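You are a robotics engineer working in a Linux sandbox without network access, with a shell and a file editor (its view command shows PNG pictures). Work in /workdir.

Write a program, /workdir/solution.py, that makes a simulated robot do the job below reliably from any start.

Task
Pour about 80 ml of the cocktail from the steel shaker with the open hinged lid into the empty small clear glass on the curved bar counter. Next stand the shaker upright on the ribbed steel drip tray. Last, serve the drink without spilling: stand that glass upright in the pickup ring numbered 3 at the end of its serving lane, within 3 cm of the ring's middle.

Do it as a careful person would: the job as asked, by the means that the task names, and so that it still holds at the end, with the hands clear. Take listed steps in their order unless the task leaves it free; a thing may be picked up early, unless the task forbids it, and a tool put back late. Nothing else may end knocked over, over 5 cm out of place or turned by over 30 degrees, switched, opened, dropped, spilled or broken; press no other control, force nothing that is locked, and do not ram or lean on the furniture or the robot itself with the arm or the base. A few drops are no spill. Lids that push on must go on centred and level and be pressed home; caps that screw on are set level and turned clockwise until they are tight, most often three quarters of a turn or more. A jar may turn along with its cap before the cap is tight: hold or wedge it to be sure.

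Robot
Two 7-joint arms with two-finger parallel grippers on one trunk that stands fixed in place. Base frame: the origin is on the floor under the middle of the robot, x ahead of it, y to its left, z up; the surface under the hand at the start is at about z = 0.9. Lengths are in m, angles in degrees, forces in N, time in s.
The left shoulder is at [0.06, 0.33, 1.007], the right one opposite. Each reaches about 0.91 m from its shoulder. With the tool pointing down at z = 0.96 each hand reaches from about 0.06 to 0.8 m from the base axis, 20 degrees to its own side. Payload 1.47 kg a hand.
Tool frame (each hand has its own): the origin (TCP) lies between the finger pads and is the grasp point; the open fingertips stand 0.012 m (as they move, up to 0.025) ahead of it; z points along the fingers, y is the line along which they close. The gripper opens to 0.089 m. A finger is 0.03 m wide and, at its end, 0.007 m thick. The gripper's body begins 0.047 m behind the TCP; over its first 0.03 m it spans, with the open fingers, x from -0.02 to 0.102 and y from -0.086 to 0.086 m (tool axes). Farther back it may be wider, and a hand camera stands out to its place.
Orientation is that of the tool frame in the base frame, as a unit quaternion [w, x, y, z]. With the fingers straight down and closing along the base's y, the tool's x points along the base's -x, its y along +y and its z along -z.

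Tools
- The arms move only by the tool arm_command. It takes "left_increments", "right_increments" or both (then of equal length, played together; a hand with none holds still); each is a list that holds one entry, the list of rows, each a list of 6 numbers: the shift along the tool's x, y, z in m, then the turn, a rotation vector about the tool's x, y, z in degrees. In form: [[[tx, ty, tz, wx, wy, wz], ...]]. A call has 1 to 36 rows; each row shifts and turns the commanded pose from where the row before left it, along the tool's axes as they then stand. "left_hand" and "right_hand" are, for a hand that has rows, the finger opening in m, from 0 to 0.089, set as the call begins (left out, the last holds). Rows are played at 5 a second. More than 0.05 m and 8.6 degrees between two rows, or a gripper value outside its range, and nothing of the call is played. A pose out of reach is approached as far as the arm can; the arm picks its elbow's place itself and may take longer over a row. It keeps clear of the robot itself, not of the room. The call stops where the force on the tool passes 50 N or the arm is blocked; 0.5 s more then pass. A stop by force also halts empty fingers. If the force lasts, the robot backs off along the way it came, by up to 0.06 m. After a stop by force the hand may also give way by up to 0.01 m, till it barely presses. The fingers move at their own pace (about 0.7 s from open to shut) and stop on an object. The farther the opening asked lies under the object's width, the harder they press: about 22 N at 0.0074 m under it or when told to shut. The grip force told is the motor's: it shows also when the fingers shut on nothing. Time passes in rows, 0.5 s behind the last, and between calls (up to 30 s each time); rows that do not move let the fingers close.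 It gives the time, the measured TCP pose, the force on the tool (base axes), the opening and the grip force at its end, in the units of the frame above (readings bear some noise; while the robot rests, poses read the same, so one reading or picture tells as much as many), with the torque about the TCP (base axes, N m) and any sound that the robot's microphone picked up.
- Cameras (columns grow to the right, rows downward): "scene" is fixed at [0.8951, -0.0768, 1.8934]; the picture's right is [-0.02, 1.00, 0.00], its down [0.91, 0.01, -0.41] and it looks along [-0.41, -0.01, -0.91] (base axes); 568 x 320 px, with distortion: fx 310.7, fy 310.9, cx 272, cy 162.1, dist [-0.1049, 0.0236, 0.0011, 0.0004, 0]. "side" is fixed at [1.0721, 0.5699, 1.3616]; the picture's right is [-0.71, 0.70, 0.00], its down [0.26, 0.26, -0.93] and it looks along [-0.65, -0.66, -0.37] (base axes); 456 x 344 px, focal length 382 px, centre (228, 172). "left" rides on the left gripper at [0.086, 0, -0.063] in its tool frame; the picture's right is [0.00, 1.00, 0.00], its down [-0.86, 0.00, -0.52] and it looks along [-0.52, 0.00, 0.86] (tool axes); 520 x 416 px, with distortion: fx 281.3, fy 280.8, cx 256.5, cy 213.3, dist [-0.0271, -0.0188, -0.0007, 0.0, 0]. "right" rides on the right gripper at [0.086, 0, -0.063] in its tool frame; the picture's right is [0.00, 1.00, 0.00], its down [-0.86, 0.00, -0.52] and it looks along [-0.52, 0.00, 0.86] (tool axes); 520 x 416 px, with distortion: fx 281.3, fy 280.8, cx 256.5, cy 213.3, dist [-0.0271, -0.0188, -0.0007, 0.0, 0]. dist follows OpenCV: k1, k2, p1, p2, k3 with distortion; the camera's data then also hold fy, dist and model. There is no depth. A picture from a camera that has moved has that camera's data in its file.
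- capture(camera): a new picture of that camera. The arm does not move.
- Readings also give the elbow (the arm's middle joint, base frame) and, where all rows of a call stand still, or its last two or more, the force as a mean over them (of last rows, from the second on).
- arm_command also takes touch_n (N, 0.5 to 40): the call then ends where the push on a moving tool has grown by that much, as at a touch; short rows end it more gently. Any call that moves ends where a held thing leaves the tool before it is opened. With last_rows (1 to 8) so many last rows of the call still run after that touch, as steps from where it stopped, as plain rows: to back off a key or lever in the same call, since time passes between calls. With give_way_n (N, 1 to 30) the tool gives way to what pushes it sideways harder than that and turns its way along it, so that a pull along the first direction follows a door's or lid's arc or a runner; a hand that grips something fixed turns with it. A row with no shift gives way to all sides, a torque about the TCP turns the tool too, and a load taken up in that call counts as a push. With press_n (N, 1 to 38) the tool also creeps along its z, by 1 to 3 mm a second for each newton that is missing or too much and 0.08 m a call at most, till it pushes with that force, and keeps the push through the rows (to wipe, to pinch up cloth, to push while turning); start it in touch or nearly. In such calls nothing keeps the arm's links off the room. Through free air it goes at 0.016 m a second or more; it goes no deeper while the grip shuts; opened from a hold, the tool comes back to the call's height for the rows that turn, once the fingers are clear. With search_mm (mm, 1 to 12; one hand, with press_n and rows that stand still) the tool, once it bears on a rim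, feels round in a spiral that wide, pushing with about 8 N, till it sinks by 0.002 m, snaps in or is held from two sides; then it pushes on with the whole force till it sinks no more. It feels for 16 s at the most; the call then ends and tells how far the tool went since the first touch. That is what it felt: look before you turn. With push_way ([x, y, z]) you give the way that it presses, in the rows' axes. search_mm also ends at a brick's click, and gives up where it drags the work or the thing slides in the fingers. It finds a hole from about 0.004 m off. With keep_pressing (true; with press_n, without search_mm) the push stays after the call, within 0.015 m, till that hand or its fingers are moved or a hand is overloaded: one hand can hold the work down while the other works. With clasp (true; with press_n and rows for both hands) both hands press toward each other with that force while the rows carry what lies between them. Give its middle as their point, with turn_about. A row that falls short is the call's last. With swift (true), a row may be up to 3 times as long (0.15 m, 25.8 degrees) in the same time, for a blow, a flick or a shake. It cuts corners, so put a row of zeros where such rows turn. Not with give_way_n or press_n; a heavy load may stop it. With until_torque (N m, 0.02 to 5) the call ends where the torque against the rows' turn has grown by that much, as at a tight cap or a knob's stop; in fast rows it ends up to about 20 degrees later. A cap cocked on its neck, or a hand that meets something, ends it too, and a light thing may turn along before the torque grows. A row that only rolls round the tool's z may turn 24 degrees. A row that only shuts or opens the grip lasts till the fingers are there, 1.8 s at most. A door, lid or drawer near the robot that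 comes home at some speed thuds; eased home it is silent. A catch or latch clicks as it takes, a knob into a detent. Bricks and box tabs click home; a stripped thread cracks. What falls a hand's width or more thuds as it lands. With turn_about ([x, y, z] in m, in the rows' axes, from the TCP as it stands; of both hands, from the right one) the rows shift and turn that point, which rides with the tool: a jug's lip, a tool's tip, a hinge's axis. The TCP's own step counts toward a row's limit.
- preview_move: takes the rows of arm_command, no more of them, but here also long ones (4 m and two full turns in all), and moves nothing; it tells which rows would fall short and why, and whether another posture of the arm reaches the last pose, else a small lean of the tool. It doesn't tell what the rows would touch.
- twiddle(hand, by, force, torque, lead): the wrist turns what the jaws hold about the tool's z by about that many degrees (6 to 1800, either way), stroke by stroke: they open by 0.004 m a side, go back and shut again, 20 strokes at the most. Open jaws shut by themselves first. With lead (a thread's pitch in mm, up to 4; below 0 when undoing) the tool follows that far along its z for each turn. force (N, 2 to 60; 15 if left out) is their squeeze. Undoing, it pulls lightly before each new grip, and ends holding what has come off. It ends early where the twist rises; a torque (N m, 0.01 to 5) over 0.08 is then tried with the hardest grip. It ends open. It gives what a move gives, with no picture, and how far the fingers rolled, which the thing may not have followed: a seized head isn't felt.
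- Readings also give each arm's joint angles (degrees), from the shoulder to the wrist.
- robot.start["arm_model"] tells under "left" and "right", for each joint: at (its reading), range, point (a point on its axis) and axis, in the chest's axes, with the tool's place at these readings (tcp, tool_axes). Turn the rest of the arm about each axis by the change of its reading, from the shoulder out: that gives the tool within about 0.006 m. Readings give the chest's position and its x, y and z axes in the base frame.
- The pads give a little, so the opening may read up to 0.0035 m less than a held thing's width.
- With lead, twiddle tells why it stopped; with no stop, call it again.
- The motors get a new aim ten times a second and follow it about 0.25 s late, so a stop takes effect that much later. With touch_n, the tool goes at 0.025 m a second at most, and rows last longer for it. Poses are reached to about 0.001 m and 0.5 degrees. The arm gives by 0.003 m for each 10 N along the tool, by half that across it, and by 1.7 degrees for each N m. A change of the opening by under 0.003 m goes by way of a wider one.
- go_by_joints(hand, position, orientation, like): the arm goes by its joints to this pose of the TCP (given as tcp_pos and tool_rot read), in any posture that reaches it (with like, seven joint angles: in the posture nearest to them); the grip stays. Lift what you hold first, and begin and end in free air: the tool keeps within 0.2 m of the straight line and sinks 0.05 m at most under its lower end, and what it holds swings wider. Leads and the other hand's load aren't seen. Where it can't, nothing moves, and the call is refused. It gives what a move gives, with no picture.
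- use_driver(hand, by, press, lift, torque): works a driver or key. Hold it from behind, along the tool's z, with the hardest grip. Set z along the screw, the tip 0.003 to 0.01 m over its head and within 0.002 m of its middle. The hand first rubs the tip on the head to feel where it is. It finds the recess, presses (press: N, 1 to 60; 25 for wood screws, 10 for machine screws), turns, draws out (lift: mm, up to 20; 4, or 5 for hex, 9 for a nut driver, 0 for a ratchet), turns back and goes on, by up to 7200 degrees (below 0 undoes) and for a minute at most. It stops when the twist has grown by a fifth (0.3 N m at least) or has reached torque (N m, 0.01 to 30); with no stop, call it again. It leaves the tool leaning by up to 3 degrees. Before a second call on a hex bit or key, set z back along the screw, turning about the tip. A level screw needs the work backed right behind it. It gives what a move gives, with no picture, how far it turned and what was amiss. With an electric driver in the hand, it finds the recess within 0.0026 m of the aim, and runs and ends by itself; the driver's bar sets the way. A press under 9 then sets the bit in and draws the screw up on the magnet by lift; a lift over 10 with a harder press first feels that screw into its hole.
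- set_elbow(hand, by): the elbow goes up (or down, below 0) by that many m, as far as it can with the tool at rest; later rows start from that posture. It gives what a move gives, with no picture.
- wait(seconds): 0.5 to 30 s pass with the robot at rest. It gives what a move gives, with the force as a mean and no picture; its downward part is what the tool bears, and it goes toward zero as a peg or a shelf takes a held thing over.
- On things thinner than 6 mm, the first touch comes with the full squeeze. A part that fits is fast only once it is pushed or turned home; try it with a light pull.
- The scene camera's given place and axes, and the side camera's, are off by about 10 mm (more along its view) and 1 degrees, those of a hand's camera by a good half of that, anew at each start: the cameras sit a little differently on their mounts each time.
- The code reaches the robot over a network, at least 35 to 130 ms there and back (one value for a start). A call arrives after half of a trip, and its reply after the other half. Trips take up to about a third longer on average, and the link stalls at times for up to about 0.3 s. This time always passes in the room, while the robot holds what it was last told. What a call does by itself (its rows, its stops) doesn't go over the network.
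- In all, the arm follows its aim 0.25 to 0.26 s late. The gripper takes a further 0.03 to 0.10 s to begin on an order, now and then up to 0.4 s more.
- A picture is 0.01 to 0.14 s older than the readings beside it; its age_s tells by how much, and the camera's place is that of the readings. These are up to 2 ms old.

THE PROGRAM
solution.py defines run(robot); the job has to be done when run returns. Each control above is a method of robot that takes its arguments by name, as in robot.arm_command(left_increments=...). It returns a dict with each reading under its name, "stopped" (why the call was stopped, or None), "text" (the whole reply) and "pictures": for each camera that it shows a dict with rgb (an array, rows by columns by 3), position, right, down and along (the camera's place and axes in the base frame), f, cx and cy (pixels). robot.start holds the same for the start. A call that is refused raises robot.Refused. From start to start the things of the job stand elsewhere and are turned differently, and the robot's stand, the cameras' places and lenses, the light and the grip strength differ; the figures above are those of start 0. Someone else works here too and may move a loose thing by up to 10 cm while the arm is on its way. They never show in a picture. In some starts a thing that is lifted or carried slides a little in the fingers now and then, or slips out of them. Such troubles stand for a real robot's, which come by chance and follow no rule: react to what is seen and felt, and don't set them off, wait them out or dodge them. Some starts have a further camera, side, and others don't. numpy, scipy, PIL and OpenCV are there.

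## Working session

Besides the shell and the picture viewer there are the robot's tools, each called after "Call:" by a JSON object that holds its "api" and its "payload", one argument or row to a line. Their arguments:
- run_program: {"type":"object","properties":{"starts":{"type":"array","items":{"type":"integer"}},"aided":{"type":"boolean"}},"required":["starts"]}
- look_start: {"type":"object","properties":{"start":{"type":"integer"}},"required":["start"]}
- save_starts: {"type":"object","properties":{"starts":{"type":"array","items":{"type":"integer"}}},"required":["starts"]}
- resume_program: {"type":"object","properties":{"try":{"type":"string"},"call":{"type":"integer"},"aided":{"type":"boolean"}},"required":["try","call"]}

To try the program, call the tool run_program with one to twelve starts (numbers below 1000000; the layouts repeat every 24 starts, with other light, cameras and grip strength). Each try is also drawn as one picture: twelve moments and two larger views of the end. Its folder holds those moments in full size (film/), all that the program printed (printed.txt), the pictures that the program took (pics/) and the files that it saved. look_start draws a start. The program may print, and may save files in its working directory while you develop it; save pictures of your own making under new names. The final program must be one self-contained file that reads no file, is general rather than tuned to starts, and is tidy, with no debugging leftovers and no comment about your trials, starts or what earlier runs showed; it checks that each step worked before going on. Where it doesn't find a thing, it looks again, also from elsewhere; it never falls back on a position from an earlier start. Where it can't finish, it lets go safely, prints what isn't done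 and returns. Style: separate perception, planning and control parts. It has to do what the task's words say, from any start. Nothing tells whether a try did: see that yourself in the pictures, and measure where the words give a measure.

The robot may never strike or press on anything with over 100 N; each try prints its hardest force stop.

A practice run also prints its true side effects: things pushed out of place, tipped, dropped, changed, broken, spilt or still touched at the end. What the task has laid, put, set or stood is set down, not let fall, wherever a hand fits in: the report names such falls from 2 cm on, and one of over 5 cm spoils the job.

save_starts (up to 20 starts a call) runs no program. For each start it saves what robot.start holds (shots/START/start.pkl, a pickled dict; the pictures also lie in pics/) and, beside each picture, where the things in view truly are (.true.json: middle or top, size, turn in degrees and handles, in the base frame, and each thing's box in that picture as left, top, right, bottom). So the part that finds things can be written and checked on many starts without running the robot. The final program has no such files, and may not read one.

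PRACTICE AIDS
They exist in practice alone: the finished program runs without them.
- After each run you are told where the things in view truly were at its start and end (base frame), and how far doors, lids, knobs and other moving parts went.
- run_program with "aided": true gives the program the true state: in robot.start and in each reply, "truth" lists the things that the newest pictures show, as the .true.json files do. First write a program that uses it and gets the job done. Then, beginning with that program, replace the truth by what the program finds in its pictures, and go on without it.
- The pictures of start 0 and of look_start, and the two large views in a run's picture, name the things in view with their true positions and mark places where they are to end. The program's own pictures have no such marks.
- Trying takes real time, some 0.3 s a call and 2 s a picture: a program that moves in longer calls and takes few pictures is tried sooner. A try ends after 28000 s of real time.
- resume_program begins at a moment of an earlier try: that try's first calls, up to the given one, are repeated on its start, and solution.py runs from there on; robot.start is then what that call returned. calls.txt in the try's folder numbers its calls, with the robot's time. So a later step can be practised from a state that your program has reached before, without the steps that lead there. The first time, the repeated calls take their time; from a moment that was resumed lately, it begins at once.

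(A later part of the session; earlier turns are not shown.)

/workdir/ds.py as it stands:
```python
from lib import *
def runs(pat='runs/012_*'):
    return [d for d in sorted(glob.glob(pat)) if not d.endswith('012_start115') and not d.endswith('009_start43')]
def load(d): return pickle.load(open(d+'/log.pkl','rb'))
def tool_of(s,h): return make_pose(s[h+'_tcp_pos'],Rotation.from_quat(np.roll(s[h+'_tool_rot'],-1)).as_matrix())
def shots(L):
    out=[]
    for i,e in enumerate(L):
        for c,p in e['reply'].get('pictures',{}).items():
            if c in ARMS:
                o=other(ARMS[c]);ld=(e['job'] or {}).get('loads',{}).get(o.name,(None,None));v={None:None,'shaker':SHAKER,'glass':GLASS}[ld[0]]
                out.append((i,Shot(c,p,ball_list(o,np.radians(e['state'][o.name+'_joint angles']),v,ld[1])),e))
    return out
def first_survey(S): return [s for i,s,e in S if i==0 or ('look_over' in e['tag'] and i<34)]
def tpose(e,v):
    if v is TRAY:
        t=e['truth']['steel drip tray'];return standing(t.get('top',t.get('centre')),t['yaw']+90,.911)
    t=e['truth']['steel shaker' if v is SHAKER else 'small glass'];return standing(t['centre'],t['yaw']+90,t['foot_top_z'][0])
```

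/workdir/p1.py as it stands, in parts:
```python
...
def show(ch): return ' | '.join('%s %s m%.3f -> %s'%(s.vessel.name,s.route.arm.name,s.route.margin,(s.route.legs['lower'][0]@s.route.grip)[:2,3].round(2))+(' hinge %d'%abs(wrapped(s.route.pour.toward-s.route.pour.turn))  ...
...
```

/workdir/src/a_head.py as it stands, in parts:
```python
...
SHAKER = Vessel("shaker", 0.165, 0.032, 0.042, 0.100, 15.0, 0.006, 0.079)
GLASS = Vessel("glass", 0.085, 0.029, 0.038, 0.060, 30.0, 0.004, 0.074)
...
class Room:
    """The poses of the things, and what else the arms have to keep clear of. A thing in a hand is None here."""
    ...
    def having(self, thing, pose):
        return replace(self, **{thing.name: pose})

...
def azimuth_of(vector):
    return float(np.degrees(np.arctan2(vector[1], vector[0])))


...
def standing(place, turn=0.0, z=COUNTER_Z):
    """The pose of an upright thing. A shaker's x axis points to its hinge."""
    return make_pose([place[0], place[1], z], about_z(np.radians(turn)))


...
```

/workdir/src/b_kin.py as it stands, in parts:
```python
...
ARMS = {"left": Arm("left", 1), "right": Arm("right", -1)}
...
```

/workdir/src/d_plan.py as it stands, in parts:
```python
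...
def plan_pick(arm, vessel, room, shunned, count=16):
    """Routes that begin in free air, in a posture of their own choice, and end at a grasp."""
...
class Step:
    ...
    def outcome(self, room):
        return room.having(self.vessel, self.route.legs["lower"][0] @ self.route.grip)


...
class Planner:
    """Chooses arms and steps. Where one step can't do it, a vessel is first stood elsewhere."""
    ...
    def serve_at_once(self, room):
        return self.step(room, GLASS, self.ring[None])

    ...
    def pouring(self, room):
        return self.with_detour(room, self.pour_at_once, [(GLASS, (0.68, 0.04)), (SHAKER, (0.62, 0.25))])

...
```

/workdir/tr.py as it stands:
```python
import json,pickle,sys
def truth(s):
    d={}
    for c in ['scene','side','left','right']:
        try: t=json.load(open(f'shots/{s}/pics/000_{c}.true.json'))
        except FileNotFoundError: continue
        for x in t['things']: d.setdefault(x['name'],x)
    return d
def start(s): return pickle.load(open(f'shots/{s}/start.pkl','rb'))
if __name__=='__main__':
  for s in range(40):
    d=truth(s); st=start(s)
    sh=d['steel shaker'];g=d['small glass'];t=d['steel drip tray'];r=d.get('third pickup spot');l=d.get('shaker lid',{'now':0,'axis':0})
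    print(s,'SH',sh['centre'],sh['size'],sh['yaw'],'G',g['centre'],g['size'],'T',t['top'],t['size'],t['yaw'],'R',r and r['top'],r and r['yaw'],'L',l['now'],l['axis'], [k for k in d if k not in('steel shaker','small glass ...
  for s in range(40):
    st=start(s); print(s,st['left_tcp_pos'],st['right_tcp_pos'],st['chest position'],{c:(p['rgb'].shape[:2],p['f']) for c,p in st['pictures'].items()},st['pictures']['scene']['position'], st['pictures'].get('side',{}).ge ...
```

Call:
{"api": "run_program", "payload": {
  "starts": [200,201,202,203,204,205,206,207,208,209,210,211]
}}

```text
start 200: the program ran to its end; ended at 456 s after 153 calls; force stops 0; side effects: none; picture: runs/014_start200/film.png
truly, at the start (base frame, m): steel shaker middle [0.935, 0.169, 0.983], turned 121.0 degrees; small glass middle [0.91, -0.15, 0.943], turned 70.0 degrees; steel drip tray top [0.708, -0.06, 0.91], turned -90.0 degrees; third pickup spot top [0.842, 0.224, 0.9], turned 174.0 degrees
truly, at the end (base frame, m): steel shaker middle [0.705, -0.063, 0.994], turned 93.0 degrees; small glass middle [0.842, 0.223, 0.943], turned 97.0 degrees; steel drip tray top [0.708, -0.06, 0.91], turned -90.0 degrees; third pickup spot top [0.842, 0.224, 0.9], turned 174.0 degrees
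truly, parts that move: shaker lid turns from 0 (shut) to 120 (open) degrees: 115.2 at the start, 114.8 to 116.9 on the way, 114.9 at the end
  score 25 survey 3.62
  score 25 survey 1.40
  score 25 survey 1.43
  score 25 survey 1.22
t=29 call 26 step glass right  [0.74 0.12 0.9 ] m 0.033
  LOW 29 find 0.07
  LOW 31 find 0.01
  LOW 33 find 0.00
  LOW 35 find 0.00
  find 35 shaker score 0.07 shift 5
  LOW 37 find 0.00
  find 37 shaker score 0.04 shift 4
  LOW 39 find 0.00
  find 39 shaker score 0.00 shift 0
  LOW 41 find 0.00
  find 41 shaker score 0.00 shift 0
  LOW 43 find 0.00
  find 43 shaker score 0.00 shift 0
t=123 call 55 step shaker left pours [ 0.704 -0.06   0.911] m 0.014
JOINTS off 60 [-32.  44.  59.  64.  20.  27. -59.] [ 14.  -8. -28.  -3.  30.   7. -13.]
  find 61 glass score 0.03 shift 1
  find 63 glass score 0.00 shift 0
  find 65 glass score 0.00 shift 8
  find 69 glass score 0.04 shift 2
  LOW 71 find 0.02
  find 71 glass score 0.06 shift 3
  LOW 73 find 0.03
  find 73 glass score 0.00 shift 0
  gauge w0 361: expected 42, weighed 48 -> 47
  level 55.0 -> 51.7 (bias 2.8)
  gauge w0 361: expected 66, weighed 76 -> 73
  level 75.8 -> 73.5 (bias 2.1)
  gauge w0 362: expected 79, weighed 75 -> 77
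  level 79.3 -> 76.8 (bias 2.5)
t=376 call 119 step glass left  [0.843 0.221 0.9  ] m 0.036
  LOW 130 find 0.08
  LOW 132 find 0.00
  LOW 134 find 0.00
  LOW 136 find 0.00
  find 136 shaker score 0.05 shift 2
  LOW 138 find 0.00
  find 138 shaker score 0.01 shift 0
  LOW 140 find 0.00
  find 140 shaker score 0.01 shift 1
Done: 77 ml served.
sim 455 s, real 2013 s, cpu 175 s, 154 calls

start 201: the program ran to its end; ended at 437 s after 142 calls; force stops 0; side effects: none; picture: runs/014_start201/film.png
truly, at the start (base frame, m): steel shaker middle [0.663, 0.123, 0.983], turned -22.0 degrees; small glass middle [0.823, -0.122, 0.943], turned -5.0 degrees; steel drip tray top [0.51, -0.076, 0.91], turned -90.0 degrees; third pickup spot top [0.792, 0.074, 0.9], turned 174.0 degrees; steel drip tray middle [0.51, -0.076, 0.905], turned -90.0 degrees
truly, at the end (base frame, m): steel shaker middle [0.509, -0.074, 0.994], turned -41.0 degrees; small glass middle [0.798, 0.077, 0.943], turned 23.0 degrees; steel drip tray top [0.51, -0.076, 0.91], turned -90.0 degrees; third pickup spot top [0.792, 0.074, 0.9], turned 174.0 degrees
truly, parts that move: shaker lid turns from 0 (shut) to 120 (open) degrees: 115.2 at the start, 112.1 to 116.5 on the way, 112.8 at the end
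  score 25 survey 2.27
  score 25 survey 1.98
  score 25 survey 3.12
  score 25 survey 1.98
t=28 call 26 step shaker left pours [ 0.509 -0.077  0.911] m 0.020
  find 39 glass score 0.22 shift 13
  LOW 41 find 0.07
  LOW 43 find 0.04
  find 43 glass score 0.10 shift 18
  gauge w0 360: expected 42, weighed 20 -> 22
  gauge w0 360: expected 52, weighed 53 -> 53
  level 56.1 -> 54.8 (bias 1.1)
  gauge w0 360: expected 68, weighed 74 -> 72
  level 70.3 -> 70.5 (bias 0.0)
  gauge w0 360: expected 76, weighed 75 -> 75
  level 74.6 -> 74.7 (bias 0.0)
  gauge w0 360: expected 80, weighed 75 -> 77
  level 75.4 -> 75.7 (bias 0.1)
  gauge w0 360: expected 81, weighed 74 -> 77
  level 79.0 -> 78.1 (bias 0.7)
t=357 call 107 step glass right  [0.798 0.076 0.9  ] m 0.026
  LOW 113 find 0.00
  find 113 shaker score 0.00 shift 0
  LOW 115 find 0.00
  find 115 shaker score 0.00 shift 0
  LOW 117 find 0.00
  find 117 shaker score 0.00 shift 0
  LOW 119 find 0.00
  find 119 shaker score 0.00 shift 0
  LOW 121 find 0.00
  find 121 shaker score 0.00 shift 0
  LOW 123 find 0.00
  find 123 shaker score 0.00 shift 0
  LOW 125 find 0.00
  find 125 shaker score 0.00 shift 0
  LOW 127 find 0.00
  find 127 shaker score 0.00 shift 0
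Done: 78 ml served.
sim 437 s, real 2171 s, cpu 119 s, 143 calls

start 202: the program ran to its end; ended at 457 s after 159 calls; force stops 0; side effects: none; picture: runs/014_start202/film.png
truly, at the start (base frame, m): steel shaker middle [0.817, 0.234, 0.983], turned -158.0 degrees; small glass middle [0.849, -0.217, 0.943], turned 109.0 degrees; steel drip tray top [0.608, -0.21, 0.91], turned -90.0 degrees; third pickup spot top [0.792, 0.074, 0.9], turned 174.0 degrees; steel drip tray middle [0.608, -0.21, 0.905], turned -90.0 degrees
truly, at the end (base frame, m): steel shaker middle [0.606, -0.208, 0.994], turned 164.0 degrees; small glass middle [0.793, 0.076, 0.943], turned 155.0 degrees; steel drip tray top [0.608, -0.21, 0.91], turned -90.0 degrees; third pickup spot top [0.792, 0.074, 0.9], turned 174.0 degrees; shaker lid middle [0.587, -0.275, 1.124], turned to 113.5 degrees (shut 0.0, open 120.0)
truly, parts that move: shaker lid turns from 0 (shut) to 120 (open) degrees: 115.2 at the start, 113.3 to 115.9 on the way, 113.5 at the end
  score 25 survey 2.43
  score 25 survey 1.59
  score 25 survey 2.24
  score 25 survey 0.56
t=26 call 26 step glass right  [0.68 0.06 0.9 ] m 0.044
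  LOW 28 find 0.00
  find 28 shaker score 0.00 shift 0
  LOW 30 find 0.00
  find 30 shaker score 0.00 shift 0
  LOW 32 find 0.00
  find 32 shaker score 0.00 shift 0
  LOW 34 find 0.00
  find 34 shaker score 0.00 shift 0
  LOW 36 find 0.00
  find 36 shaker score 0.00 shift 0
  LOW 38 find 0.00
  find 38 shaker score 0.00 shift 0
  LOW 40 find 0.00
  find 40 shaker score 0.00 shift 0
  LOW 42 find 0.00
  find 42 shaker score 0.00 shift 0
t=117 call 54 step shaker left pours [ 0.605 -0.208  0.911] m 0.020
  find 60 glass score -0.00 shift 0
  find 62 glass score 0.00 shift 0
  find 64 glass score 0.00 shift 0
  find 66 glass score 0.02 shift 3
  find 68 glass score -0.00 shift 1
  LOW 70 find 0.00
  find 70 glass score 0.00 shift 0
  LOW 72 find 0.04
  find 72 glass score 0.00 shift 0
  gauge w0 363: expected 42, weighed 38 -> 39
  level 38.2 -> 38.4 (bias -0.2)
  gauge w0 362: expected 60, weighed 60 -> 60
  level 68.8 -> 65.9 (bias 1.8)
  gauge w0 363: expected 73, weighed 75 -> 74
  level 73.6 -> 72.7 (bias 1.3)
  gauge w0 363: expected 78, weighed 79 -> 78
  level 78.2 -> 77.4 (bias 1.1)
t=376 call 125 step glass left  [0.792 0.077 0.9  ] m 0.044
  LOW 131 find 0.00
  LOW 133 find 0.00
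  LOW 135 find 0.00
  find 135 shaker score 0.08 shift 2
  LOW 137 find 0.00
  find 137 shaker score 0.04 shift 5
  LOW 139 find 0.00
  find 139 shaker score 0.01 shift 2
  LOW 141 find 0.00
  find 141 shaker score 0.00 shift 0
  LOW 143 find 0.00
  find 143 shaker score 0.00 shift 0
  LOW 145 find 0.00
  find 145 shaker score 0.00 shift 0
Done: 77 ml served.
sim 457 s, real 2107 s, cpu 145 s, 160 calls

start 203: the program ran to its end; ended at 501 s after 176 calls; force stops 0; side effects: none; picture: runs/014_start203/film.png
truly, at the start (base frame, m): steel shaker middle [0.573, 0.159, 0.983], turned 118.0 degrees; small glass middle [0.745, -0.33, 0.943], turned -17.0 degrees; steel drip tray top [0.51, -0.176, 0.91], turned -90.0 degrees; third pickup spot top [0.792, 0.074, 0.9], turned 174.0 degrees; shaker lid middle [0.51, 0.126, 1.112], turned to 115.2 degrees (shut 0.0, open 120.0); steel drip tray middle [0.51, -0.176, 0.905], turned -90.0 degrees
truly, at the end (base frame, m): steel shaker middle [0.509, -0.176, 0.994], turned 110.0 degrees; small glass middle [0.796, 0.077, 0.943], turned 23.0 degrees; steel drip tray top [0.51, -0.176, 0.91], turned -90.0 degrees; third pickup spot top [0.792, 0.074, 0.9], turned 174.0 degrees
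truly, parts that move: shaker lid turns from 0 (shut) to 120 (open) degrees: 115.2 at the start, 114 to 116.8 on the way, 114.3 at the end
  score 26 survey 2.38
  score 26 survey 1.57
  score 26 survey 2.05
  score 26 survey 1.71
t=31 call 27 step glass right  [0.68 0.   0.9 ] m 0.043
  LOW 29 find 0.00
  find 29 shaker score 0.00 shift 0
  LOW 31 find 0.00
  find 31 shaker score 0.00 shift 0
  LOW 33 find 0.00
  find 33 shaker score 0.00 shift 0
  LOW 35 find 0.00
  find 35 shaker score 0.00 shift 0
  LOW 37 find 0.00
  find 37 shaker score 0.00 shift 0
  find 39 glass score 0.14 shift 87
Setback: the glass has been moved.
t=88 call 42 step glass right  [0.68 0.   0.9 ] m 0.038
  LOW 44 find 0.00
  find 44 shaker score 0.00 shift 0
  LOW 46 find 0.00
  find 46 shaker score 0.00 shift 0
  LOW 48 find 0.00
  find 48 shaker score 0.00 shift 0
  LOW 50 find 0.00
  find 50 shaker score 0.00 shift 0
  LOW 52 find 0.00
  find 52 shaker score 0.00 shift 0
  LOW 54 find 0.00
  find 54 shaker score 0.00 shift 0
  LOW 56 find 0.00
  find 56 shaker score 0.00 shift 0
  LOW 58 find 0.00
  find 58 shaker score 0.00 shift 0
t=164 call 70 step shaker left pours [ 0.51  -0.178  0.911] m 0.020
  find 85 glass score 0.00 shift 0
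  LOW 87 find 0.04
  find 87 glass score 0.00 shift 0
  LOW 89 find 0.01
  find 89 glass score 0.00 shift 0
  gauge w0 364: expected 42, weighed 27 -> 28
  gauge w0 364: expected 55, weighed 52 -> 53
  level 49.1 -> 50.6 (bias -1.3)
  gauge w0 363: expected 66, weighed 70 -> 68
  level 70.5 -> 70.8 (bias -0.9)
  gauge w0 363: expected 76, weighed 82 -> 79
  level 75.4 -> 77.6 (bias -1.8)
t=425 call 142 step glass left  [0.795 0.076 0.9  ] m 0.044
  LOW 148 find 0.00
  LOW 150 find 0.00
  LOW 152 find 0.00
  LOW 154 find 0.00
  find 154 shaker score 0.08 shift 5
  LOW 156 find 0.00
  find 156 shaker score 0.05 shift 5
  LOW 158 find 0.00
  find 158 shaker score 0.00 shift 0
  LOW 160 find 0.00
  find 160 shaker score 0.00 shift 0
  LOW 162 find 0.00
  find 162 shaker score 0.00 shift 0
Done: 78 ml served.
sim 501 s, real 2114 s, cpu 170 s, 177 calls

start 204: the program ran to its end; ended at 458 s after 157 calls; force stops 0; side effects: none; picture: runs/014_start204/film.png
truly, at the start (base frame, m): steel shaker middle [0.793, -0.012, 0.983], turned 22.0 degrees; small glass middle [0.775, -0.267, 0.943], turned -102.0 degrees; steel drip tray top [0.612, -0.21, 0.91], turned -90.0 degrees; third pickup spot top [0.792, 0.074, 0.9], turned 174.0 degrees; shaker lid middle [0.767, 0.054, 1.112], turned to 115.2 degrees (shut 0.0, open 120.0)
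truly, at the end (base frame, m): steel shaker middle [0.611, -0.206, 0.994], turned -17.0 degrees; small glass middle [0.795, 0.074, 0.943], turned -75.0 degrees; steel drip tray top [0.612, -0.21, 0.91], turned -90.0 degrees; third pickup spot top [0.792, 0.074, 0.9], turned 174.0 degrees
truly, parts that move: shaker lid turns from 0 (shut) to 120 (open) degrees: 115.2 at the start, 113.4 to 116.3 on the way, 113.6 at the end
  score 26 survey 2.68
  score 26 survey 2.31
  score 26 survey 1.66
  score 26 survey 0.72
t=32 call 27 step glass right  [0.62 0.06 0.9 ] m 0.033
  LOW 29 find 0.00
  LOW 31 find 0.00
  LOW 33 find 0.00
  LOW 35 find 0.00
  LOW 37 find 0.00
  find 37 shaker score 0.05 shift 2
  LOW 39 find 0.00
  find 39 shaker score 0.00 shift 2
  LOW 41 find 0.00
  find 41 shaker score 0.00 shift 0
  LOW 43 find 0.00
  find 43 shaker score 0.00 shift 0
t=122 call 55 step shaker right pours [ 0.613 -0.208  0.911] m 0.020
  find 57 glass score 0.01 shift 1
  find 59 glass score 0.01 shift 2
  find 61 glass score 0.00 shift 0
  find 63 glass score 0.03 shift 133
  find 65 glass score 0.04 shift 3
  LOW 67 find 0.09
  find 67 glass score 0.02 shift 2
  LOW 69 find 0.04
  find 69 glass score 0.00 shift 0
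  gauge w0 365: expected 42, weighed 34 -> 35
  level 30.7 -> 32.4 (bias -1.4)
  gauge w0 364: expected 57, weighed 71 -> 68
  level 65.1 -> 67.5 (bias -2.4)
  gauge w0 364: expected 74, weighed 73 -> 73
  level 71.8 -> 73.8 (bias -2.1)
  gauge w0 364: expected 79, weighed 81 -> 80
  level 74.8 -> 77.9 (bias -2.6)
t=377 call 121 step glass left  [0.795 0.073 0.9  ] m 0.043
  LOW 129 find 0.13
  LOW 131 find 0.17
  LOW 135 find 0.20
  LOW 137 find 0.00
  find 137 shaker score 0.08 shift 7
  LOW 139 find 0.00
  find 139 shaker score 0.02 shift 5
  LOW 141 find 0.00
  find 141 shaker score 0.00 shift 1
  LOW 143 find 0.00
  find 143 shaker score 0.00 shift 0
Done: 78 ml served.
sim 458 s, real 2087 s, cpu 151 s, 158 calls

start 205: the program ran to its end; ended at 445 s after 152 calls; force stops 0; side effects: none; picture: runs/014_start205/film.png
truly, at the start (base frame, m): steel shaker middle [0.427, 0.145, 0.983], turned -110.0 degrees; small glass middle [0.734, 0.068, 0.943], turned -117.0 degrees; steel drip tray top [0.51, -0.209, 0.91], turned -90.0 degrees; third pickup spot top [0.792, 0.274, 0.9], turned 174.0 degrees; shaker lid middle [0.494, 0.121, 1.112], turned to 115.2 degrees (shut 0.0, open 120.0); steel drip tray middle [0.51, -0.209, 0.905], turned -90.0 degrees
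truly, at the end (base frame, m): steel shaker middle [0.515, -0.206, 0.994], turned -111.0 degrees; small glass middle [0.798, 0.273, 0.943], turned -101.0 degrees; steel drip tray top [0.51, -0.209, 0.91], turned -90.0 degrees; third pickup spot top [0.792, 0.274, 0.9], turned 174.0 degrees
truly, parts that move: shaker lid turns from 0 (shut) to 120 (open) degrees: 115.2 at the start, 115.2 to 120 on the way, 117.8 at the end
  score 25 survey 2.29
  score 25 survey 1.43
  score 25 survey 2.72
  score 25 survey 2.46
t=32 call 26 step shaker right pours [ 0.512 -0.21   0.911] m 0.020
  LOW 38 find 0.04
  LOW 40 find 0.04
  find 40 glass score 0.07 shift 5
Setback: the shaker has slid in the fingers.
t=113 call 51 step shaker right pours [ 0.512 -0.21   0.911] m 0.020
  LOW 61 find 0.03
  LOW 63 find 0.04
  find 63 glass score 0.06 shift 5
  gauge w0 358: expected 42, weighed 31 -> 33
  level 44.0 -> 39.2 (bias 4.1)
  gauge w0 359: expected 60, weighed 67 -> 65
  level 71.0 -> 66.6 (bias 4.1)
  gauge w0 360: expected 74, weighed 70 -> 72
  level 79.1 -> 73.6 (bias 5.0)
  gauge w0 360: expected 79, weighed 72 -> 75
  level 83.2 -> 76.8 (bias 5.9)
t=367 call 117 step glass left  [0.798 0.274 0.9  ] m 0.044
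  LOW 125 find 0.00
  find 125 shaker score 0.03 shift 3
  LOW 127 find 0.00
  find 127 shaker score 0.03 shift 2
  LOW 129 find 0.00
  find 129 shaker score 0.00 shift 2
  LOW 131 find 0.00
  find 131 shaker score 0.00 shift 0
  LOW 133 find 0.00
  find 133 shaker score 0.00 shift 0
  LOW 135 find 0.00
  find 135 shaker score 0.00 shift 0
  LOW 137 find 0.00
  find 137 shaker score 0.00 shift 0
  LOW 139 find 0.00
  find 139 shaker score 0.00 shift 0
Done: 77 ml served.
sim 444 s, real 1943 s, cpu 134 s, 153 calls

start 206: the program ran to its end; ended at 404 s after 135 calls; force stops 0; side effects: none; picture: runs/014_start206/film.png
truly, at the start (base frame, m): steel shaker middle [0.405, -0.044, 0.983], turned 83.0 degrees; small glass middle [0.777, 0.001, 0.943], turned 170.0 degrees; steel drip tray top [0.51, -0.291, 0.91], turned -90.0 degrees; third pickup spot top [0.792, 0.124, 0.9], turned 174.0 degrees; shaker lid middle [0.335, -0.035, 1.112], turned to 115.2 degrees (shut 0.0, open 120.0)
truly, at the end (base frame, m): steel shaker middle [0.505, -0.289, 0.994], turned 106.0 degrees; small glass middle [0.794, 0.125, 0.943], turned 179.0 degrees; steel drip tray top [0.51, -0.291, 0.91], turned -90.0 degrees; third pickup spot top [0.792, 0.124, 0.9], turned 174.0 degrees; shaker lid middle [0.438, -0.309, 1.124], turned to 113.8 degrees (shut 0.0, open 120.0)
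truly, parts that move: shaker lid turns from 0 (shut) to 120 (open) degrees: 115.2 at the start, 113.5 to 116.4 on the way, 113.8 at the end
  score 25 survey 1.92
  score 25 survey 1.06
  score 25 survey 1.48
  score 25 survey 2.22
t=32 call 26 step shaker left pours [ 0.507 -0.289  0.911] m 0.020
  find 34 glass score 0.06 shift 1
  find 36 glass score 0.06 shift 2
  find 38 glass score 0.00 shift 0
  find 40 glass score 0.00 shift 0
  find 42 glass score 0.00 shift 0
  LOW 44 find 0.07
  find 44 glass score 0.00 shift 0
  LOW 46 find 0.02
  find 46 glass score 0.00 shift 0
  find 61 glass score 0.08 shift 2
  gauge w0 365: expected 42, weighed 26 -> 27
  LOW 67 level 0.18
  gauge w0 365: expected 55, weighed 49 -> 50
  LOW 73 level 0.15
  gauge w0 365: expected 66, weighed 80 -> 76
  LOW 78 level 0.13
  gauge w0 365: expected 81, weighed 85 -> 83
  LOW 83 level 0.12
t=323 call 101 step glass left  [0.795 0.124 0.9  ] m 0.044
  LOW 108 find 0.00
  find 108 shaker score 0.01 shift 3
  LOW 110 find 0.00
  find 110 shaker score 0.01 shift 3
  LOW 112 find 0.00
  find 112 shaker score 0.00 shift 0
  LOW 114 find 0.00
  find 114 shaker score 0.00 shift 0
  LOW 116 find 0.00
  find 116 shaker score 0.00 shift 0
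  LOW 118 find 0.00
  find 118 shaker score 0.00 shift 0
  LOW 120 find 0.00
  find 120 shaker score 0.00 shift 0
  LOW 122 find 0.00
  find 122 shaker score 0.00 shift 0
Done: 83 ml served.
sim 404 s, real 1966 s, cpu 119 s, 136 calls

start 207: the program ran to its end; ended at 353 s after 128 calls; force stops 0; side effects: none; picture: runs/014_start207/film.png
truly, at the start (base frame, m): steel shaker middle [0.537, 0.175, 0.983], turned 0.0 degrees; small glass middle [0.728, -0.081, 0.943], turned -144.0 degrees; steel drip tray top [0.51, -0.274, 0.91], turned -90.0 degrees; third pickup spot top [0.792, 0.124, 0.9], turned 174.0 degrees; shaker lid middle [0.537, 0.246, 1.112], turned to 115.2 degrees (shut 0.0, open 120.0); steel drip tray middle [0.51, -0.274, 0.905], turned -90.0 degrees
truly, at the end (base frame, m): steel shaker middle [0.512, -0.27, 0.994], turned -74.0 degrees; small glass middle [0.797, 0.124, 0.943], turned -128.0 degrees; steel drip tray top [0.51, -0.274, 0.91], turned -90.0 degrees; third pickup spot top [0.792, 0.124, 0.9], turned 174.0 degrees; shaker lid middle [0.581, -0.25, 1.123], turned to 115.4 degrees (shut 0.0, open 120.0)
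truly, parts that move: shaker lid turns from 0 (shut) to 120 (open) degrees: 115.2 at the start, 114.9 to 116.3 on the way, 115.4 at the end
  score 26 survey 2.08
  score 26 survey 1.63
  score 26 survey 2.06
  score 26 survey 2.52
t=28 call 27 step shaker right pours [ 0.509 -0.271  0.911] m 0.020
  find 29 glass score 0.05 shift 1
  find 31 glass score 0.05 shift 2
  find 33 glass score 0.06 shift 5
  find 35 glass score 0.00 shift 0
  find 37 glass score 0.00 shift 0
  LOW 39 find 0.08
  find 39 glass score 0.00 shift 0
  LOW 41 find 0.10
  find 41 glass score 0.00 shift 0
  gauge w0 360: expected 42, weighed 43 -> 43
  level 48.1 -> 45.8 (bias 2.0)
  gauge w0 361: expected 64, weighed 65 -> 65
  level 72.0 -> 68.3 (bias 3.1)
  gauge w0 361: expected 74, weighed 78 -> 76
  level 82.0 -> 78.2 (bias 3.3)
t=277 call 92 step glass left  [0.798 0.124 0.9  ] m 0.044
  LOW 101 find 0.07
  LOW 103 find 0.14
  find 103 shaker score 0.10 shift 6
  LOW 105 find 0.00
  find 105 shaker score 0.06 shift 6
  LOW 107 find 0.00
  find 107 shaker score 0.02 shift 5
  LOW 109 find 0.00
  find 109 shaker score 0.00 shift 0
  LOW 111 find 0.00
  find 111 shaker score 0.00 shift 0
  LOW 113 find 0.00
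  find 113 shaker score 0.00 shift 0
  LOW 115 find 0.00
  find 115 shaker score 0.00 shift 0
Done: 78 ml served.
sim 353 s, real 1809 s, cpu 109 s, 129 calls

start 208: the program ran to its end; ended at 480 s after 166 calls; force stops 0; side effects: none; picture: runs/014_start208/film.png
truly, at the start (base frame, m): steel shaker middle [0.618, 0.337, 0.983], turned -59.0 degrees; small glass middle [0.833, 0.161, 0.943], turned -155.0 degrees; steel drip tray top [0.46, -0.105, 0.91], turned -90.0 degrees; third pickup spot top [0.742, 0.324, 0.9], turned 174.0 degrees; steel drip tray middle [0.46, -0.105, 0.905], turned -90.0 degrees
truly, at the end (base frame, m): steel shaker middle [0.46, -0.102, 0.994], turned -150.0 degrees; small glass middle [0.744, 0.326, 0.943], turned -165.0 degrees; steel drip tray top [0.46, -0.105, 0.91], turned -90.0 degrees; third pickup spot top [0.742, 0.324, 0.9], turned 174.0 degrees
truly, parts that move: shaker lid turns from 0 (shut) to 120 (open) degrees: 115.2 at the start, 115.2 to 116.5 on the way, 116.5 at the end
  score 25 survey 1.88
  score 25 survey 1.32
  score 25 survey 1.55
  LOW 25 survey 0.37
  score 48 survey 3.31
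  score 48 survey 2.39
  score 48 survey 3.61
  score 48 survey 1.09
t=86 call 49 step shaker left pours [ 0.461 -0.104  0.911] m 0.020
  LOW 64 find 0.03
  find 64 glass score 0.09 shift 6
  LOW 66 find 0.13
  find 66 glass score 0.08 shift 4
  gauge w0 356: expected 42, weighed 26 -> 28
  gauge w0 356: expected 55, weighed 59 -> 58
  level 65.0 -> 62.0 (bias 2.5)
  gauge w0 358: expected 71, weighed 57 -> 63
  level 72.6 -> 66.5 (bias 5.3)
  gauge w0 359: expected 74, weighed 77 -> 75
  level 80.5 -> 75.5 (bias 5.0)
  gauge w0 359: expected 81, weighed 78 -> 79
  level 82.5 -> 78.0 (bias 4.9)
t=401 call 128 step glass left  [0.745 0.328 0.9  ] m 0.044
  LOW 136 find 0.00
  find 136 shaker score 0.00 shift 0
  LOW 138 find 0.00
  find 138 shaker score 0.00 shift 0
  LOW 140 find 0.00
  find 140 shaker score 0.00 shift 0
  LOW 142 find 0.00
  find 142 shaker score 0.00 shift 0
  LOW 144 find 0.00
  find 144 shaker score 0.00 shift 0
  LOW 146 find 0.00
  find 146 shaker score 0.00 shift 0
  LOW 148 find 0.00
  find 148 shaker score 0.00 shift 0
  LOW 150 find 0.00
  find 150 shaker score 0.00 shift 0
Done: 78 ml served.
sim 480 s, real 2164 s, cpu 194 s, 167 calls

start 209: the program ran to its end; ended at 435 s after 156 calls; force stops 0; side effects: none; picture: runs/014_start209/film.png
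truly, at the start (base frame, m): steel shaker middle [0.532, 0.064, 0.983], turned 142.0 degrees; small glass middle [0.583, -0.365, 0.943], turned 67.0 degrees; steel drip tray top [0.377, -0.21, 0.91], turned -90.0 degrees; third pickup spot top [0.792, 0.074, 0.9], turned 174.0 degrees; shaker lid middle [0.489, 0.008, 1.112], turned to 115.2 degrees (shut 0.0, open 120.0); steel drip tray middle [0.377, -0.21, 0.905], turned -90.0 degrees
truly, at the end (base frame, m): steel shaker middle [0.376, -0.205, 0.994], turned 171.0 degrees; small glass middle [0.788, 0.066, 0.943], turned 161.0 degrees; steel drip tray top [0.377, -0.21, 0.91], turned -90.0 degrees; third pickup spot top [0.792, 0.074, 0.9], turned 174.0 degrees; shaker lid middle [0.364, -0.278, 1.121], turned to 119.0 degrees (shut 0.0, open 120.0)
truly, parts that move: shaker lid turns from 0 (shut) to 120 (open) degrees: 115.2 at the start, 115.2 to 120 on the way, 119 at the end
  score 26 survey 1.49
  score 26 survey 1.41
  score 26 survey 2.21
  score 26 survey 1.31
t=31 call 27 step shaker left pours [ 0.375 -0.209  0.911] m 0.020
  find 40 glass score 0.00 shift 0
  find 42 glass score 0.00 shift 0
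  LOW 44 find 0.11
  find 44 glass score 0.03 shift 8
  LOW 46 find 0.05
  find 46 glass score -0.01 shift 2
Setback: the shaker has slid in the fingers.
  find 56 shaker score 0.32 shift 13
t=117 call 57 step shaker left pours [ 0.375 -0.209  0.911] m 0.020
  find 64 glass score 0.00 shift 0
  find 66 glass score 0.00 shift 0
  LOW 68 find 0.11
  find 68 glass score 0.07 shift 8
  LOW 70 find 0.13
  find 70 glass score 0.08 shift 5
  gauge w0 360: expected 42, weighed 41 -> 41
  LOW 91 level 0.00
  gauge w0 360: expected 61, weighed 75 -> 72
  LOW 96 level 0.00
  gauge w0 360: expected 77, weighed 76 -> 77
  LOW 101 level 0.00
  find 106 tray score 0.09 shift 7
t=347 call 118 step glass right  [0.798 0.07  0.9  ] m 0.035
  LOW 127 find 0.07
  find 127 shaker score 0.00 shift 0
  LOW 129 find 0.08
  find 129 shaker score 0.00 shift 0
  LOW 131 find 0.00
  find 131 shaker score 0.00 shift 0
  LOW 133 find 0.00
  find 133 shaker score 0.00 shift 0
  LOW 135 find 0.00
  find 135 shaker score 0.00 shift 0
  LOW 137 find 0.00
  find 137 shaker score 0.00 shift 0
  LOW 139 find 0.00
  find 139 shaker score 0.00 shift 0
  LOW 141 find 0.00
  find 141 shaker score 0.00 shift 0
Setback: the glass has slid in the fingers.
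Done: 77 ml served.
sim 435 s, real 2052 s, cpu 145 s, 157 calls

start 210: the program ran to its end; ended at 407 s after 131 calls; force stops 0; side effects: none; picture: runs/014_start210/film.png
truly, at the start (base frame, m): steel shaker middle [0.485, -0.02, 0.983], turned -62.0 degrees; small glass middle [0.889, -0.244, 0.943], turned 147.0 degrees; steel drip tray top [0.51, -0.299, 0.91], turned -90.0 degrees; third pickup spot top [0.792, 0.074, 0.9], turned 174.0 degrees; shaker lid middle [0.547, 0.014, 1.112], turned to 115.2 degrees (shut 0.0, open 120.0)
truly, at the end (base frame, m): steel shaker middle [0.512, -0.301, 0.994], turned -91.0 degrees; small glass middle [0.889, -0.244, 0.943], turned 147.0 degrees; steel drip tray top [0.51, -0.299, 0.91], turned -90.0 degrees; third pickup spot top [0.792, 0.074, 0.9], turned 174.0 degrees; shaker lid middle [0.582, -0.302, 1.123], turned to 115.2 degrees (shut 0.0, open 120.0)
truly, parts that move: shaker lid turns from 0 (shut) to 120 (open) degrees: 115.2 at the start, 114.5 to 116.6 on the way, 115.2 at the end
  score 25 survey 2.01
  score 25 survey 1.59
  score 25 survey 2.61
  LOW 25 survey 0.46
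  score 48 survey 3.21
  score 48 survey 2.40
  score 48 survey 3.47
  score 48 survey 1.18
t=86 call 49 step shaker right pours [ 0.511 -0.298  0.911] m 0.020
  find 54 glass score 0.00 shift 0
  find 56 glass score 0.00 shift 0
  find 58 glass score 0.00 shift 0
  find 60 glass score 0.00 shift 0
  find 62 glass score 0.00 shift 0
  LOW 64 find 0.00
  find 64 glass score 0.00 shift 0
  LOW 66 find 0.03
  find 66 glass score 0.00 shift 0
  gauge w0 365: expected 42, weighed 32 -> 33
  LOW 88 level 0.15
  gauge w0 365: expected 58, weighed 54 -> 55
  LOW 93 level 0.17
  gauge w0 365: expected 68, weighed 67 -> 67
  LOW 98 level 0.18
  gauge w0 365: expected 74, weighed 72 -> 73
  level 70.9 -> 71.8 (bias -0.8)
  gauge w0 364: expected 77, weighed 91 -> 84
  level 81.1 -> 83.9 (bias -2.7)
Stopped: neither arm has a way to do the next step.
Not done: serving the glass in ring 3.
sim 407 s, real 2020 s, cpu 180 s, 132 calls

start 211: the program ran to its end; ended at 446 s after 157 calls; force stops 0; side effects: none; picture: runs/014_start211/film.png
truly, at the start (base frame, m): steel shaker middle [0.415, 0.298, 0.983], turned -177.0 degrees; small glass middle [0.708, -0.092, 0.943], turned 163.0 degrees; steel drip tray top [0.454, -0.16, 0.91], turned -90.0 degrees; third pickup spot top [0.792, 0.124, 0.9], turned 174.0 degrees; shaker lid middle [0.419, 0.228, 1.112], turned to 114.3 degrees (shut 0.0, open 120.0); steel drip tray middle [0.454, -0.16, 0.905], turned -90.0 degrees
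truly, at the end (base frame, m): steel shaker middle [0.457, -0.158, 0.994], turned -153.0 degrees; small glass middle [0.797, 0.125, 0.943], turned 180.0 degrees; steel drip tray top [0.454, -0.16, 0.91], turned -90.0 degrees; third pickup spot top [0.792, 0.124, 0.9], turned 174.0 degrees; shaker lid middle [0.49, -0.222, 1.123], turned to 115.7 degrees (shut 0.0, open 120.0)
truly, parts that move: shaker lid turns from 0 (shut) to 120 (open) degrees: 114.3 at the start, 114.3 to 115.7 on the way, 115.7 at the end
JOINTS off 6 [  0. -40. -28. 118. -18.  42.   0.] [-26.   6.  16.   0.  26.  -1. -18.]
  score 25 survey 2.32
  LOW 25 survey 0.44
  score 25 survey 2.09
  score 48 survey 3.48
  score 48 survey 1.02
  score 48 survey 1.29
  score 48 survey 4.01
t=86 call 49 step shaker left pours [ 0.455 -0.16   0.911] m 0.020
  find 57 glass score 0.09 shift 2
  LOW 65 find 0.00
  find 65 glass score 0.09 shift 1
  LOW 67 find 0.02
  find 67 glass score -0.01 shift 15
  gauge w0 361: expected 42, weighed 27 -> 28
  gauge w0 361: expected 55, weighed 51 -> 52
  level 51.3 -> 51.5 (bias -0.2)
  gauge w0 361: expected 66, weighed 73 -> 71
  level 72.4 -> 72.4 (bias -0.3)
  gauge w0 361: expected 77, weighed 78 -> 78
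  level 75.4 -> 76.5 (bias -0.8)
t=365 call 121 step glass left  [0.798 0.124 0.9  ] m 0.044
  LOW 130 find 0.00
  find 130 shaker score 0.00 shift 1
  LOW 132 find 0.00
  find 132 shaker score 0.00 shift 1
  LOW 134 find 0.00
  find 134 shaker score 0.00 shift 0
  LOW 136 find 0.00
  find 136 shaker score 0.00 shift 0
  LOW 138 find 0.00
  find 138 shaker score 0.00 shift 0
  LOW 140 find 0.00
  find 140 shaker score 0.00 shift 0
  LOW 142 find 0.00
  find 142 shaker score 0.00 shift 0
  LOW 144 find 0.00
  find 144 shaker score 0.00 shift 0
Done: 77 ml served.
sim 446 s, real 2015 s, cpu 190 s, 158 calls
```

```bash
cd /workdir && export OMP_NUM_THREADS=1; cat amt.py lib.py p1.py; python amt.py 'runs/014_*'
```

```text
"""poured amount from the pictures of the held glass"""
from ds import *
for d in runs(sys.argv[1]):
    L=load(d);off=pickle.load(open(d+'/sight.pkl','rb'))[0];out=[];A=np.arange(50,120,.5)
    for i,s,e in shots(L):
        if (e['job'] or {'loads':{s.hand:(None,0)}})['loads'][s.hand][0]!='glass' or not any('nod_to' in x['tag'] for x in L[:i]) or len(out)>1: continue
        c,f=View(s,off[s.hand],3.),View(s,off[s.hand]);G,sc=find_held(c,f,GLASS,82);P=f.tool@G
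        rim=circle(.038,.085,80);T,_=climb(lambda t:f.support(*placed(rim,P[:3,3]+t,P[:3,:3])),np.zeros((1,3)),[.0005]*3);P=shifted(P,T[0]);sh=grid(*[around(0.,.0041,.0005)]*2)
        prof=np.array([f.support(*placed(circle(*inner_circle(a),60),P[:3,3]+at_height(sh,0.),P[:3,:3])).max() for a in A]);out.append('%.0f(%.2f)'%(A[prof.argmax()],prof.max()))
    t=open(d+'/printed.txt').read().split('\n');print(d.split('start')[1],'gauge',[l.split()[1] for l in t if l.startswith('Done')],'held',*out,'level',[l.split()[1] for l in t if l.startswith('  level')][-1:],flush=True)
import glob,sys,time,pickle
for _f in sorted(glob.glob('/workdir/src/*.py')): exec(compile(open(_f).read(),_f,'exec'))
np.set_printoptions(precision=4,suppress=True,linewidth=200)
from tr import truth,start
def true_room(s):
    d=truth(s);sh=d['steel shaker'];r=np.array(d['third pickup spot']['top'])
    room=Room(standing(sh['centre'],sh['yaw']+90),standing(d['small glass']['centre']),standing(d['steel drip tray']['top'],0,.911))
    return room,[r+np.array([0,.3*k,0]) for k in(-1,0,1,2)],r
from lib import *
def show(ch): return ' | '.join('%s %s m%.3f -> %s'%(s.vessel.name,s.route.arm.name,s.route.margin,(s.route.legs['lower'][0]@s.route.grip)[:2,3].round(2))+(' hinge %d'%abs(wrapped(s.route.pour.toward-s.route.pour.turn)) if s.pours else '') for s in ch)
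if __name__=='__main__':
  for s in map(int,sys.argv[1:]):
    room,rings,ring=true_room(s);t=time.time();P=Planner(rings,ring)
    ch=P.pouring(room)
    print(s,'%.0fs'%(time.time()-t),show(ch),flush=True)
200 gauge ['77'] held 76(0.92) 75(0.89) level ['79.3']
201 gauge ['78'] held 82(0.87) 82(0.78) level ['79.0']
202 gauge ['77'] held 77(0.81) 77(0.71) level ['78.2']
203 gauge ['78'] held 76(0.78) 75(0.65) level ['75.4']
204 gauge ['78'] held 74(0.80) 76(0.86) level ['74.8']
205 gauge ['77'] held 80(0.98) 82(0.85) level ['83.2']
206 gauge ['83'] held 79(1.00) 79(0.92) level []
207 gauge ['78'] held 76(0.76) 76(0.66) level ['82.0']
208 gauge ['78'] held 80(0.82) 79(0.75) level ['82.5']
209 gauge ['77'] held 78(0.72) 81(0.76) level []
210 gauge [] held level ['81.1']
211 gauge ['77'] held 80(0.77) 79(0.69) level ['75.4']
```

View /workdir/runs/014_start210/film.png

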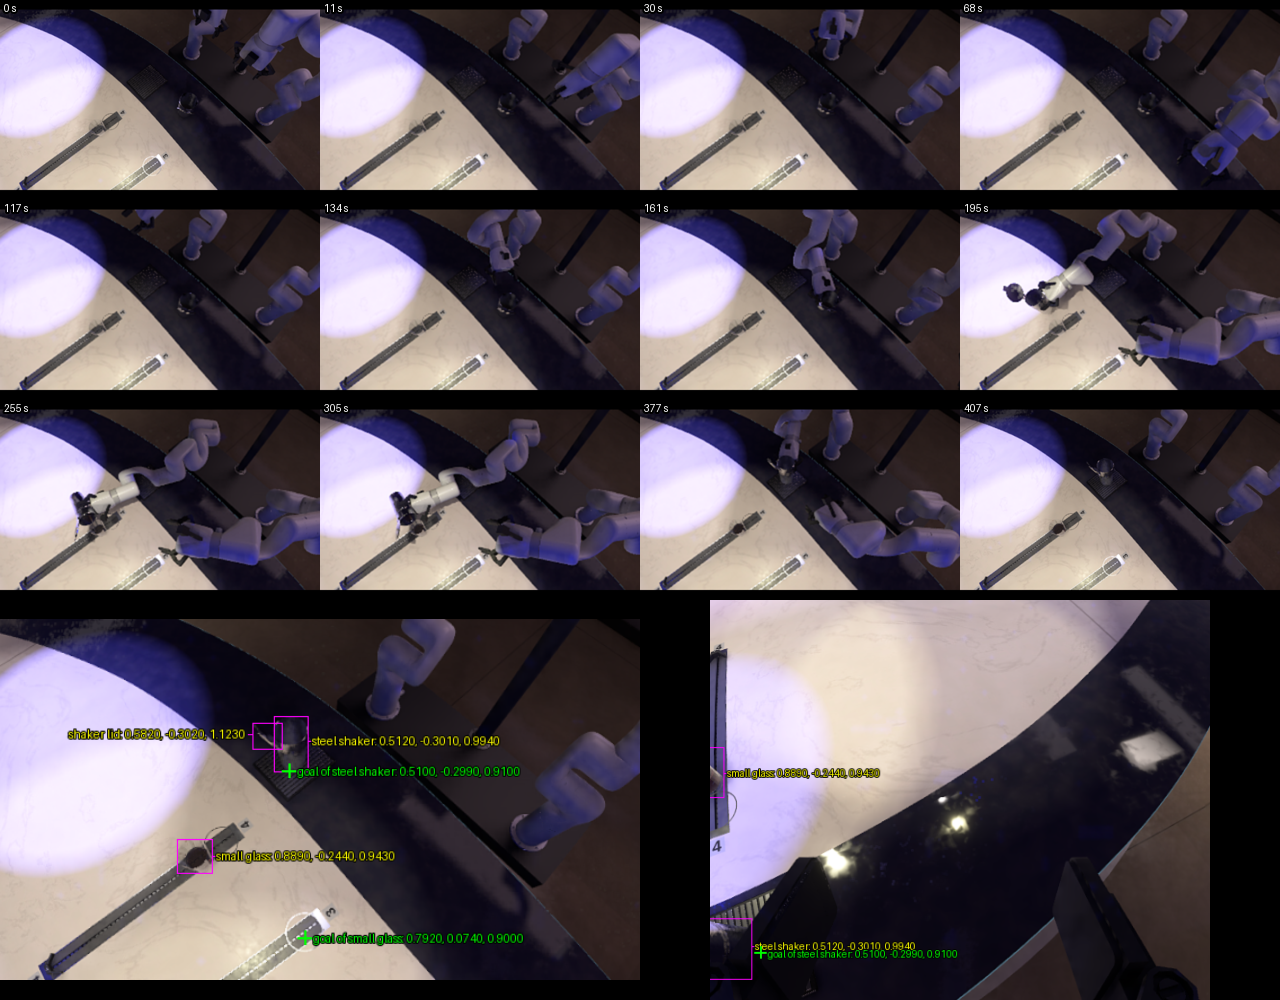

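View /workdir/runs/014_start209/film.png

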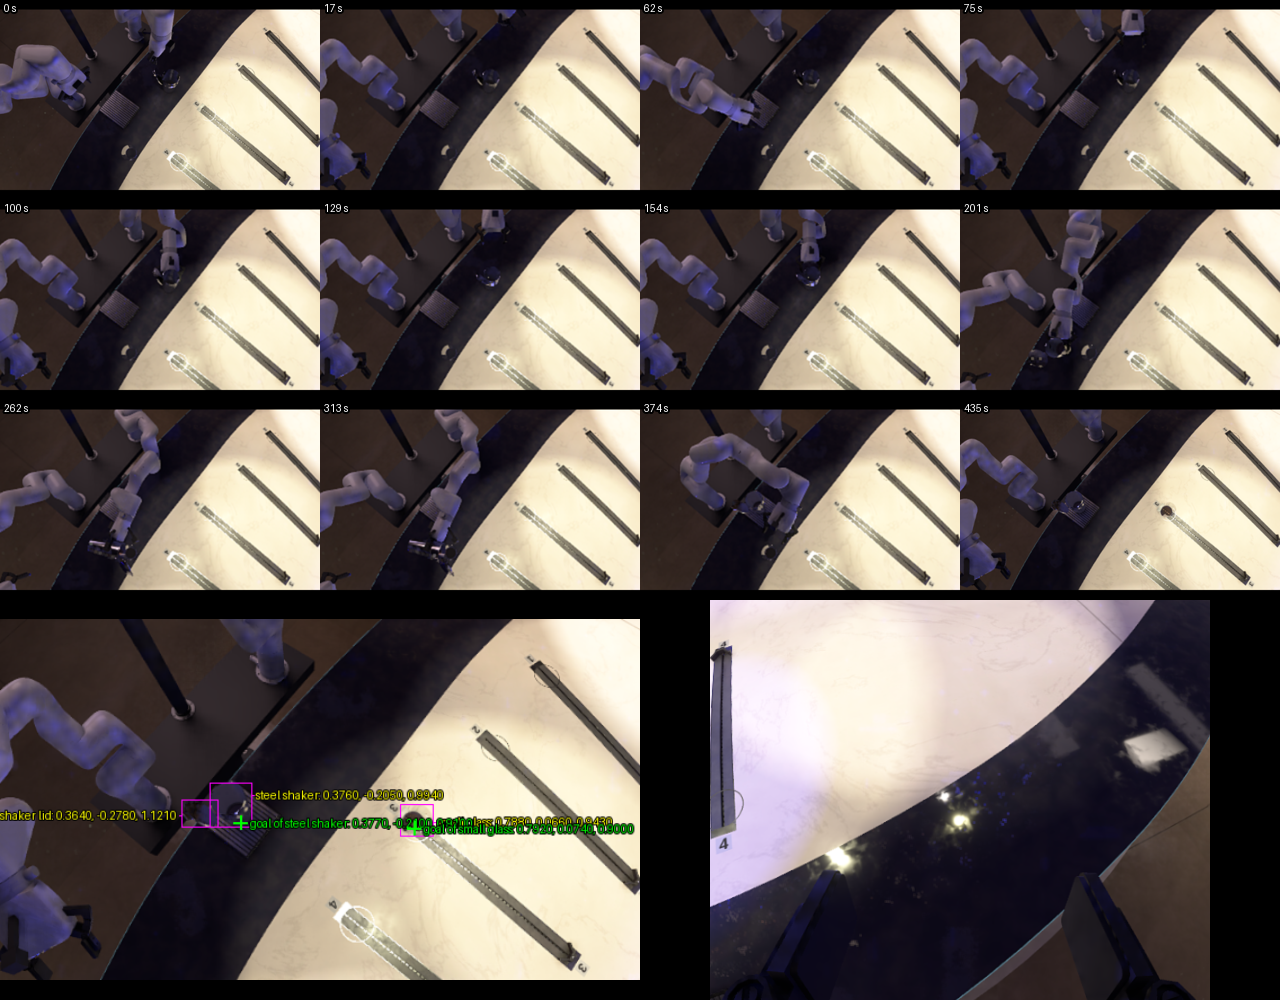

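```bash
cd /workdir && export OMP_NUM_THREADS=1 && cat ds.py ed.py && cat > q1.py <<'E'
from ds import *
from p1 import show
d='runs/014_start210';L=load(d);off,rings,ring=pickle.load(open(d+'/sight.pkl','rb'))
j=L[49]['job'];room=Room(j['shaker'],j['glass'],j['tray']);P=Planner([r[:3,3] for r in rings],j['ring'])
ch=P.pouring(room);print(show(ch));print('planned turn',azimuth_of(ch[0].outcome(room).shaker[:,0]),ch[0].outcome(room).shaker[:3,3])
j=L[-1]['job'];room=Room(j['shaker'],j['glass'],j['tray']);print('actual',azimuth_of(j['shaker'][:,0]),j['shaker'][:3,3],j['glass'][:3,3])
for turn in range(-180,180,20):
    r=room.having(SHAKER,standing(j['shaker'][:3,3],turn,.911));print(turn,show(P.serve_at_once(r)),len(plan_pick(ARMS['right'],GLASS,r,[])))
E
python q1.py
```

```text
from lib import *
def runs(pat='runs/012_*'):
    return [d for d in sorted(glob.glob(pat)) if not d.endswith('012_start115') and not d.endswith('009_start43')]
def load(d): return pickle.load(open(d+'/log.pkl','rb'))
def tool_of(s,h): return make_pose(s[h+'_tcp_pos'],Rotation.from_quat(np.roll(s[h+'_tool_rot'],-1)).as_matrix())
def shots(L):
    out=[]
    for i,e in enumerate(L):
        for c,p in e['reply'].get('pictures',{}).items():
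            if c in ARMS:
                o=other(ARMS[c]);ld=(e['job'] or {}).get('loads',{}).get(o.name,(None,None));v={None:None,'shaker':SHAKER,'glass':GLASS}[ld[0]]
                out.append((i,Shot(c,p,ball_list(o,np.radians(e['state'][o.name+'_joint angles']),v,ld[1])),e))
    return out
def first_survey(S): return [s for i,s,e in S if i==0 or ('look_over' in e['tag'] and i<34)]
def tpose(e,v):
    if v is TRAY:
        t=e['truth']['steel drip tray'];return standing(t.get('top',t.get('centre')),t['yaw']+90,.911)
    t=e['truth']['steel shaker' if v is SHAKER else 'small glass'];return standing(t['centre'],t['yaw']+90,t['foot_top_z'][0])
def cut(s,a,b,new=''):
    i=s.index(a);j=s.index(b,i+1) if b else len(s);return s[:i]+new+s[j:]
def rep(s,a,b):
    assert a in s,a
    return s.replace(a,b)
class F:
    def __init__(s,p): s.p=p if '.' in p else __import__('glob').glob('/workdir/src/'+p+'*.py')[0];s.s=open(s.p).read()
    def __enter__(s): return s
    def __exit__(s,t,*a):
        if t is None: open(s.p,'w').write(s.s)
    def rep(s,a,b): s.s=rep(s.s,a,b)
    def cut(s,a,b,new=''): s.s=cut(s.s,a,b,new)
shaker right m0.020 -> [ 0.51 -0.3 ] hinge 122 | glass right m0.030 -> [0.8  0.07]
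planned turn -62.2517397604135 [ 0.5105 -0.2975  0.911 ]
actual 2.263004034471674 [ 0.5119 -0.3014  0.911 ] [ 0.8945 -0.2495  0.9   ]
-180 glass right m0.030 -> [0.8  0.07] 12
-160 glass right m0.030 -> [0.8  0.07] 10
-140 glass right m0.030 -> [0.8  0.07] 9
-120 glass right m0.030 -> [0.8  0.07] 8
-100 glass right m0.030 -> [0.8  0.07] 9
-80 glass right m0.030 -> [0.8  0.07] 8
-60 glass right m0.030 -> [0.8  0.07] 6
-40 glass right m0.030 -> [0.8  0.07] 6
-20 glass right m0.020 -> [0.8  0.07] 5
0  4
20  6
40  7
60  7
80  7
100  8
120  8
140  7
160 glass right m0.023 -> [0.8  0.07] 11
```

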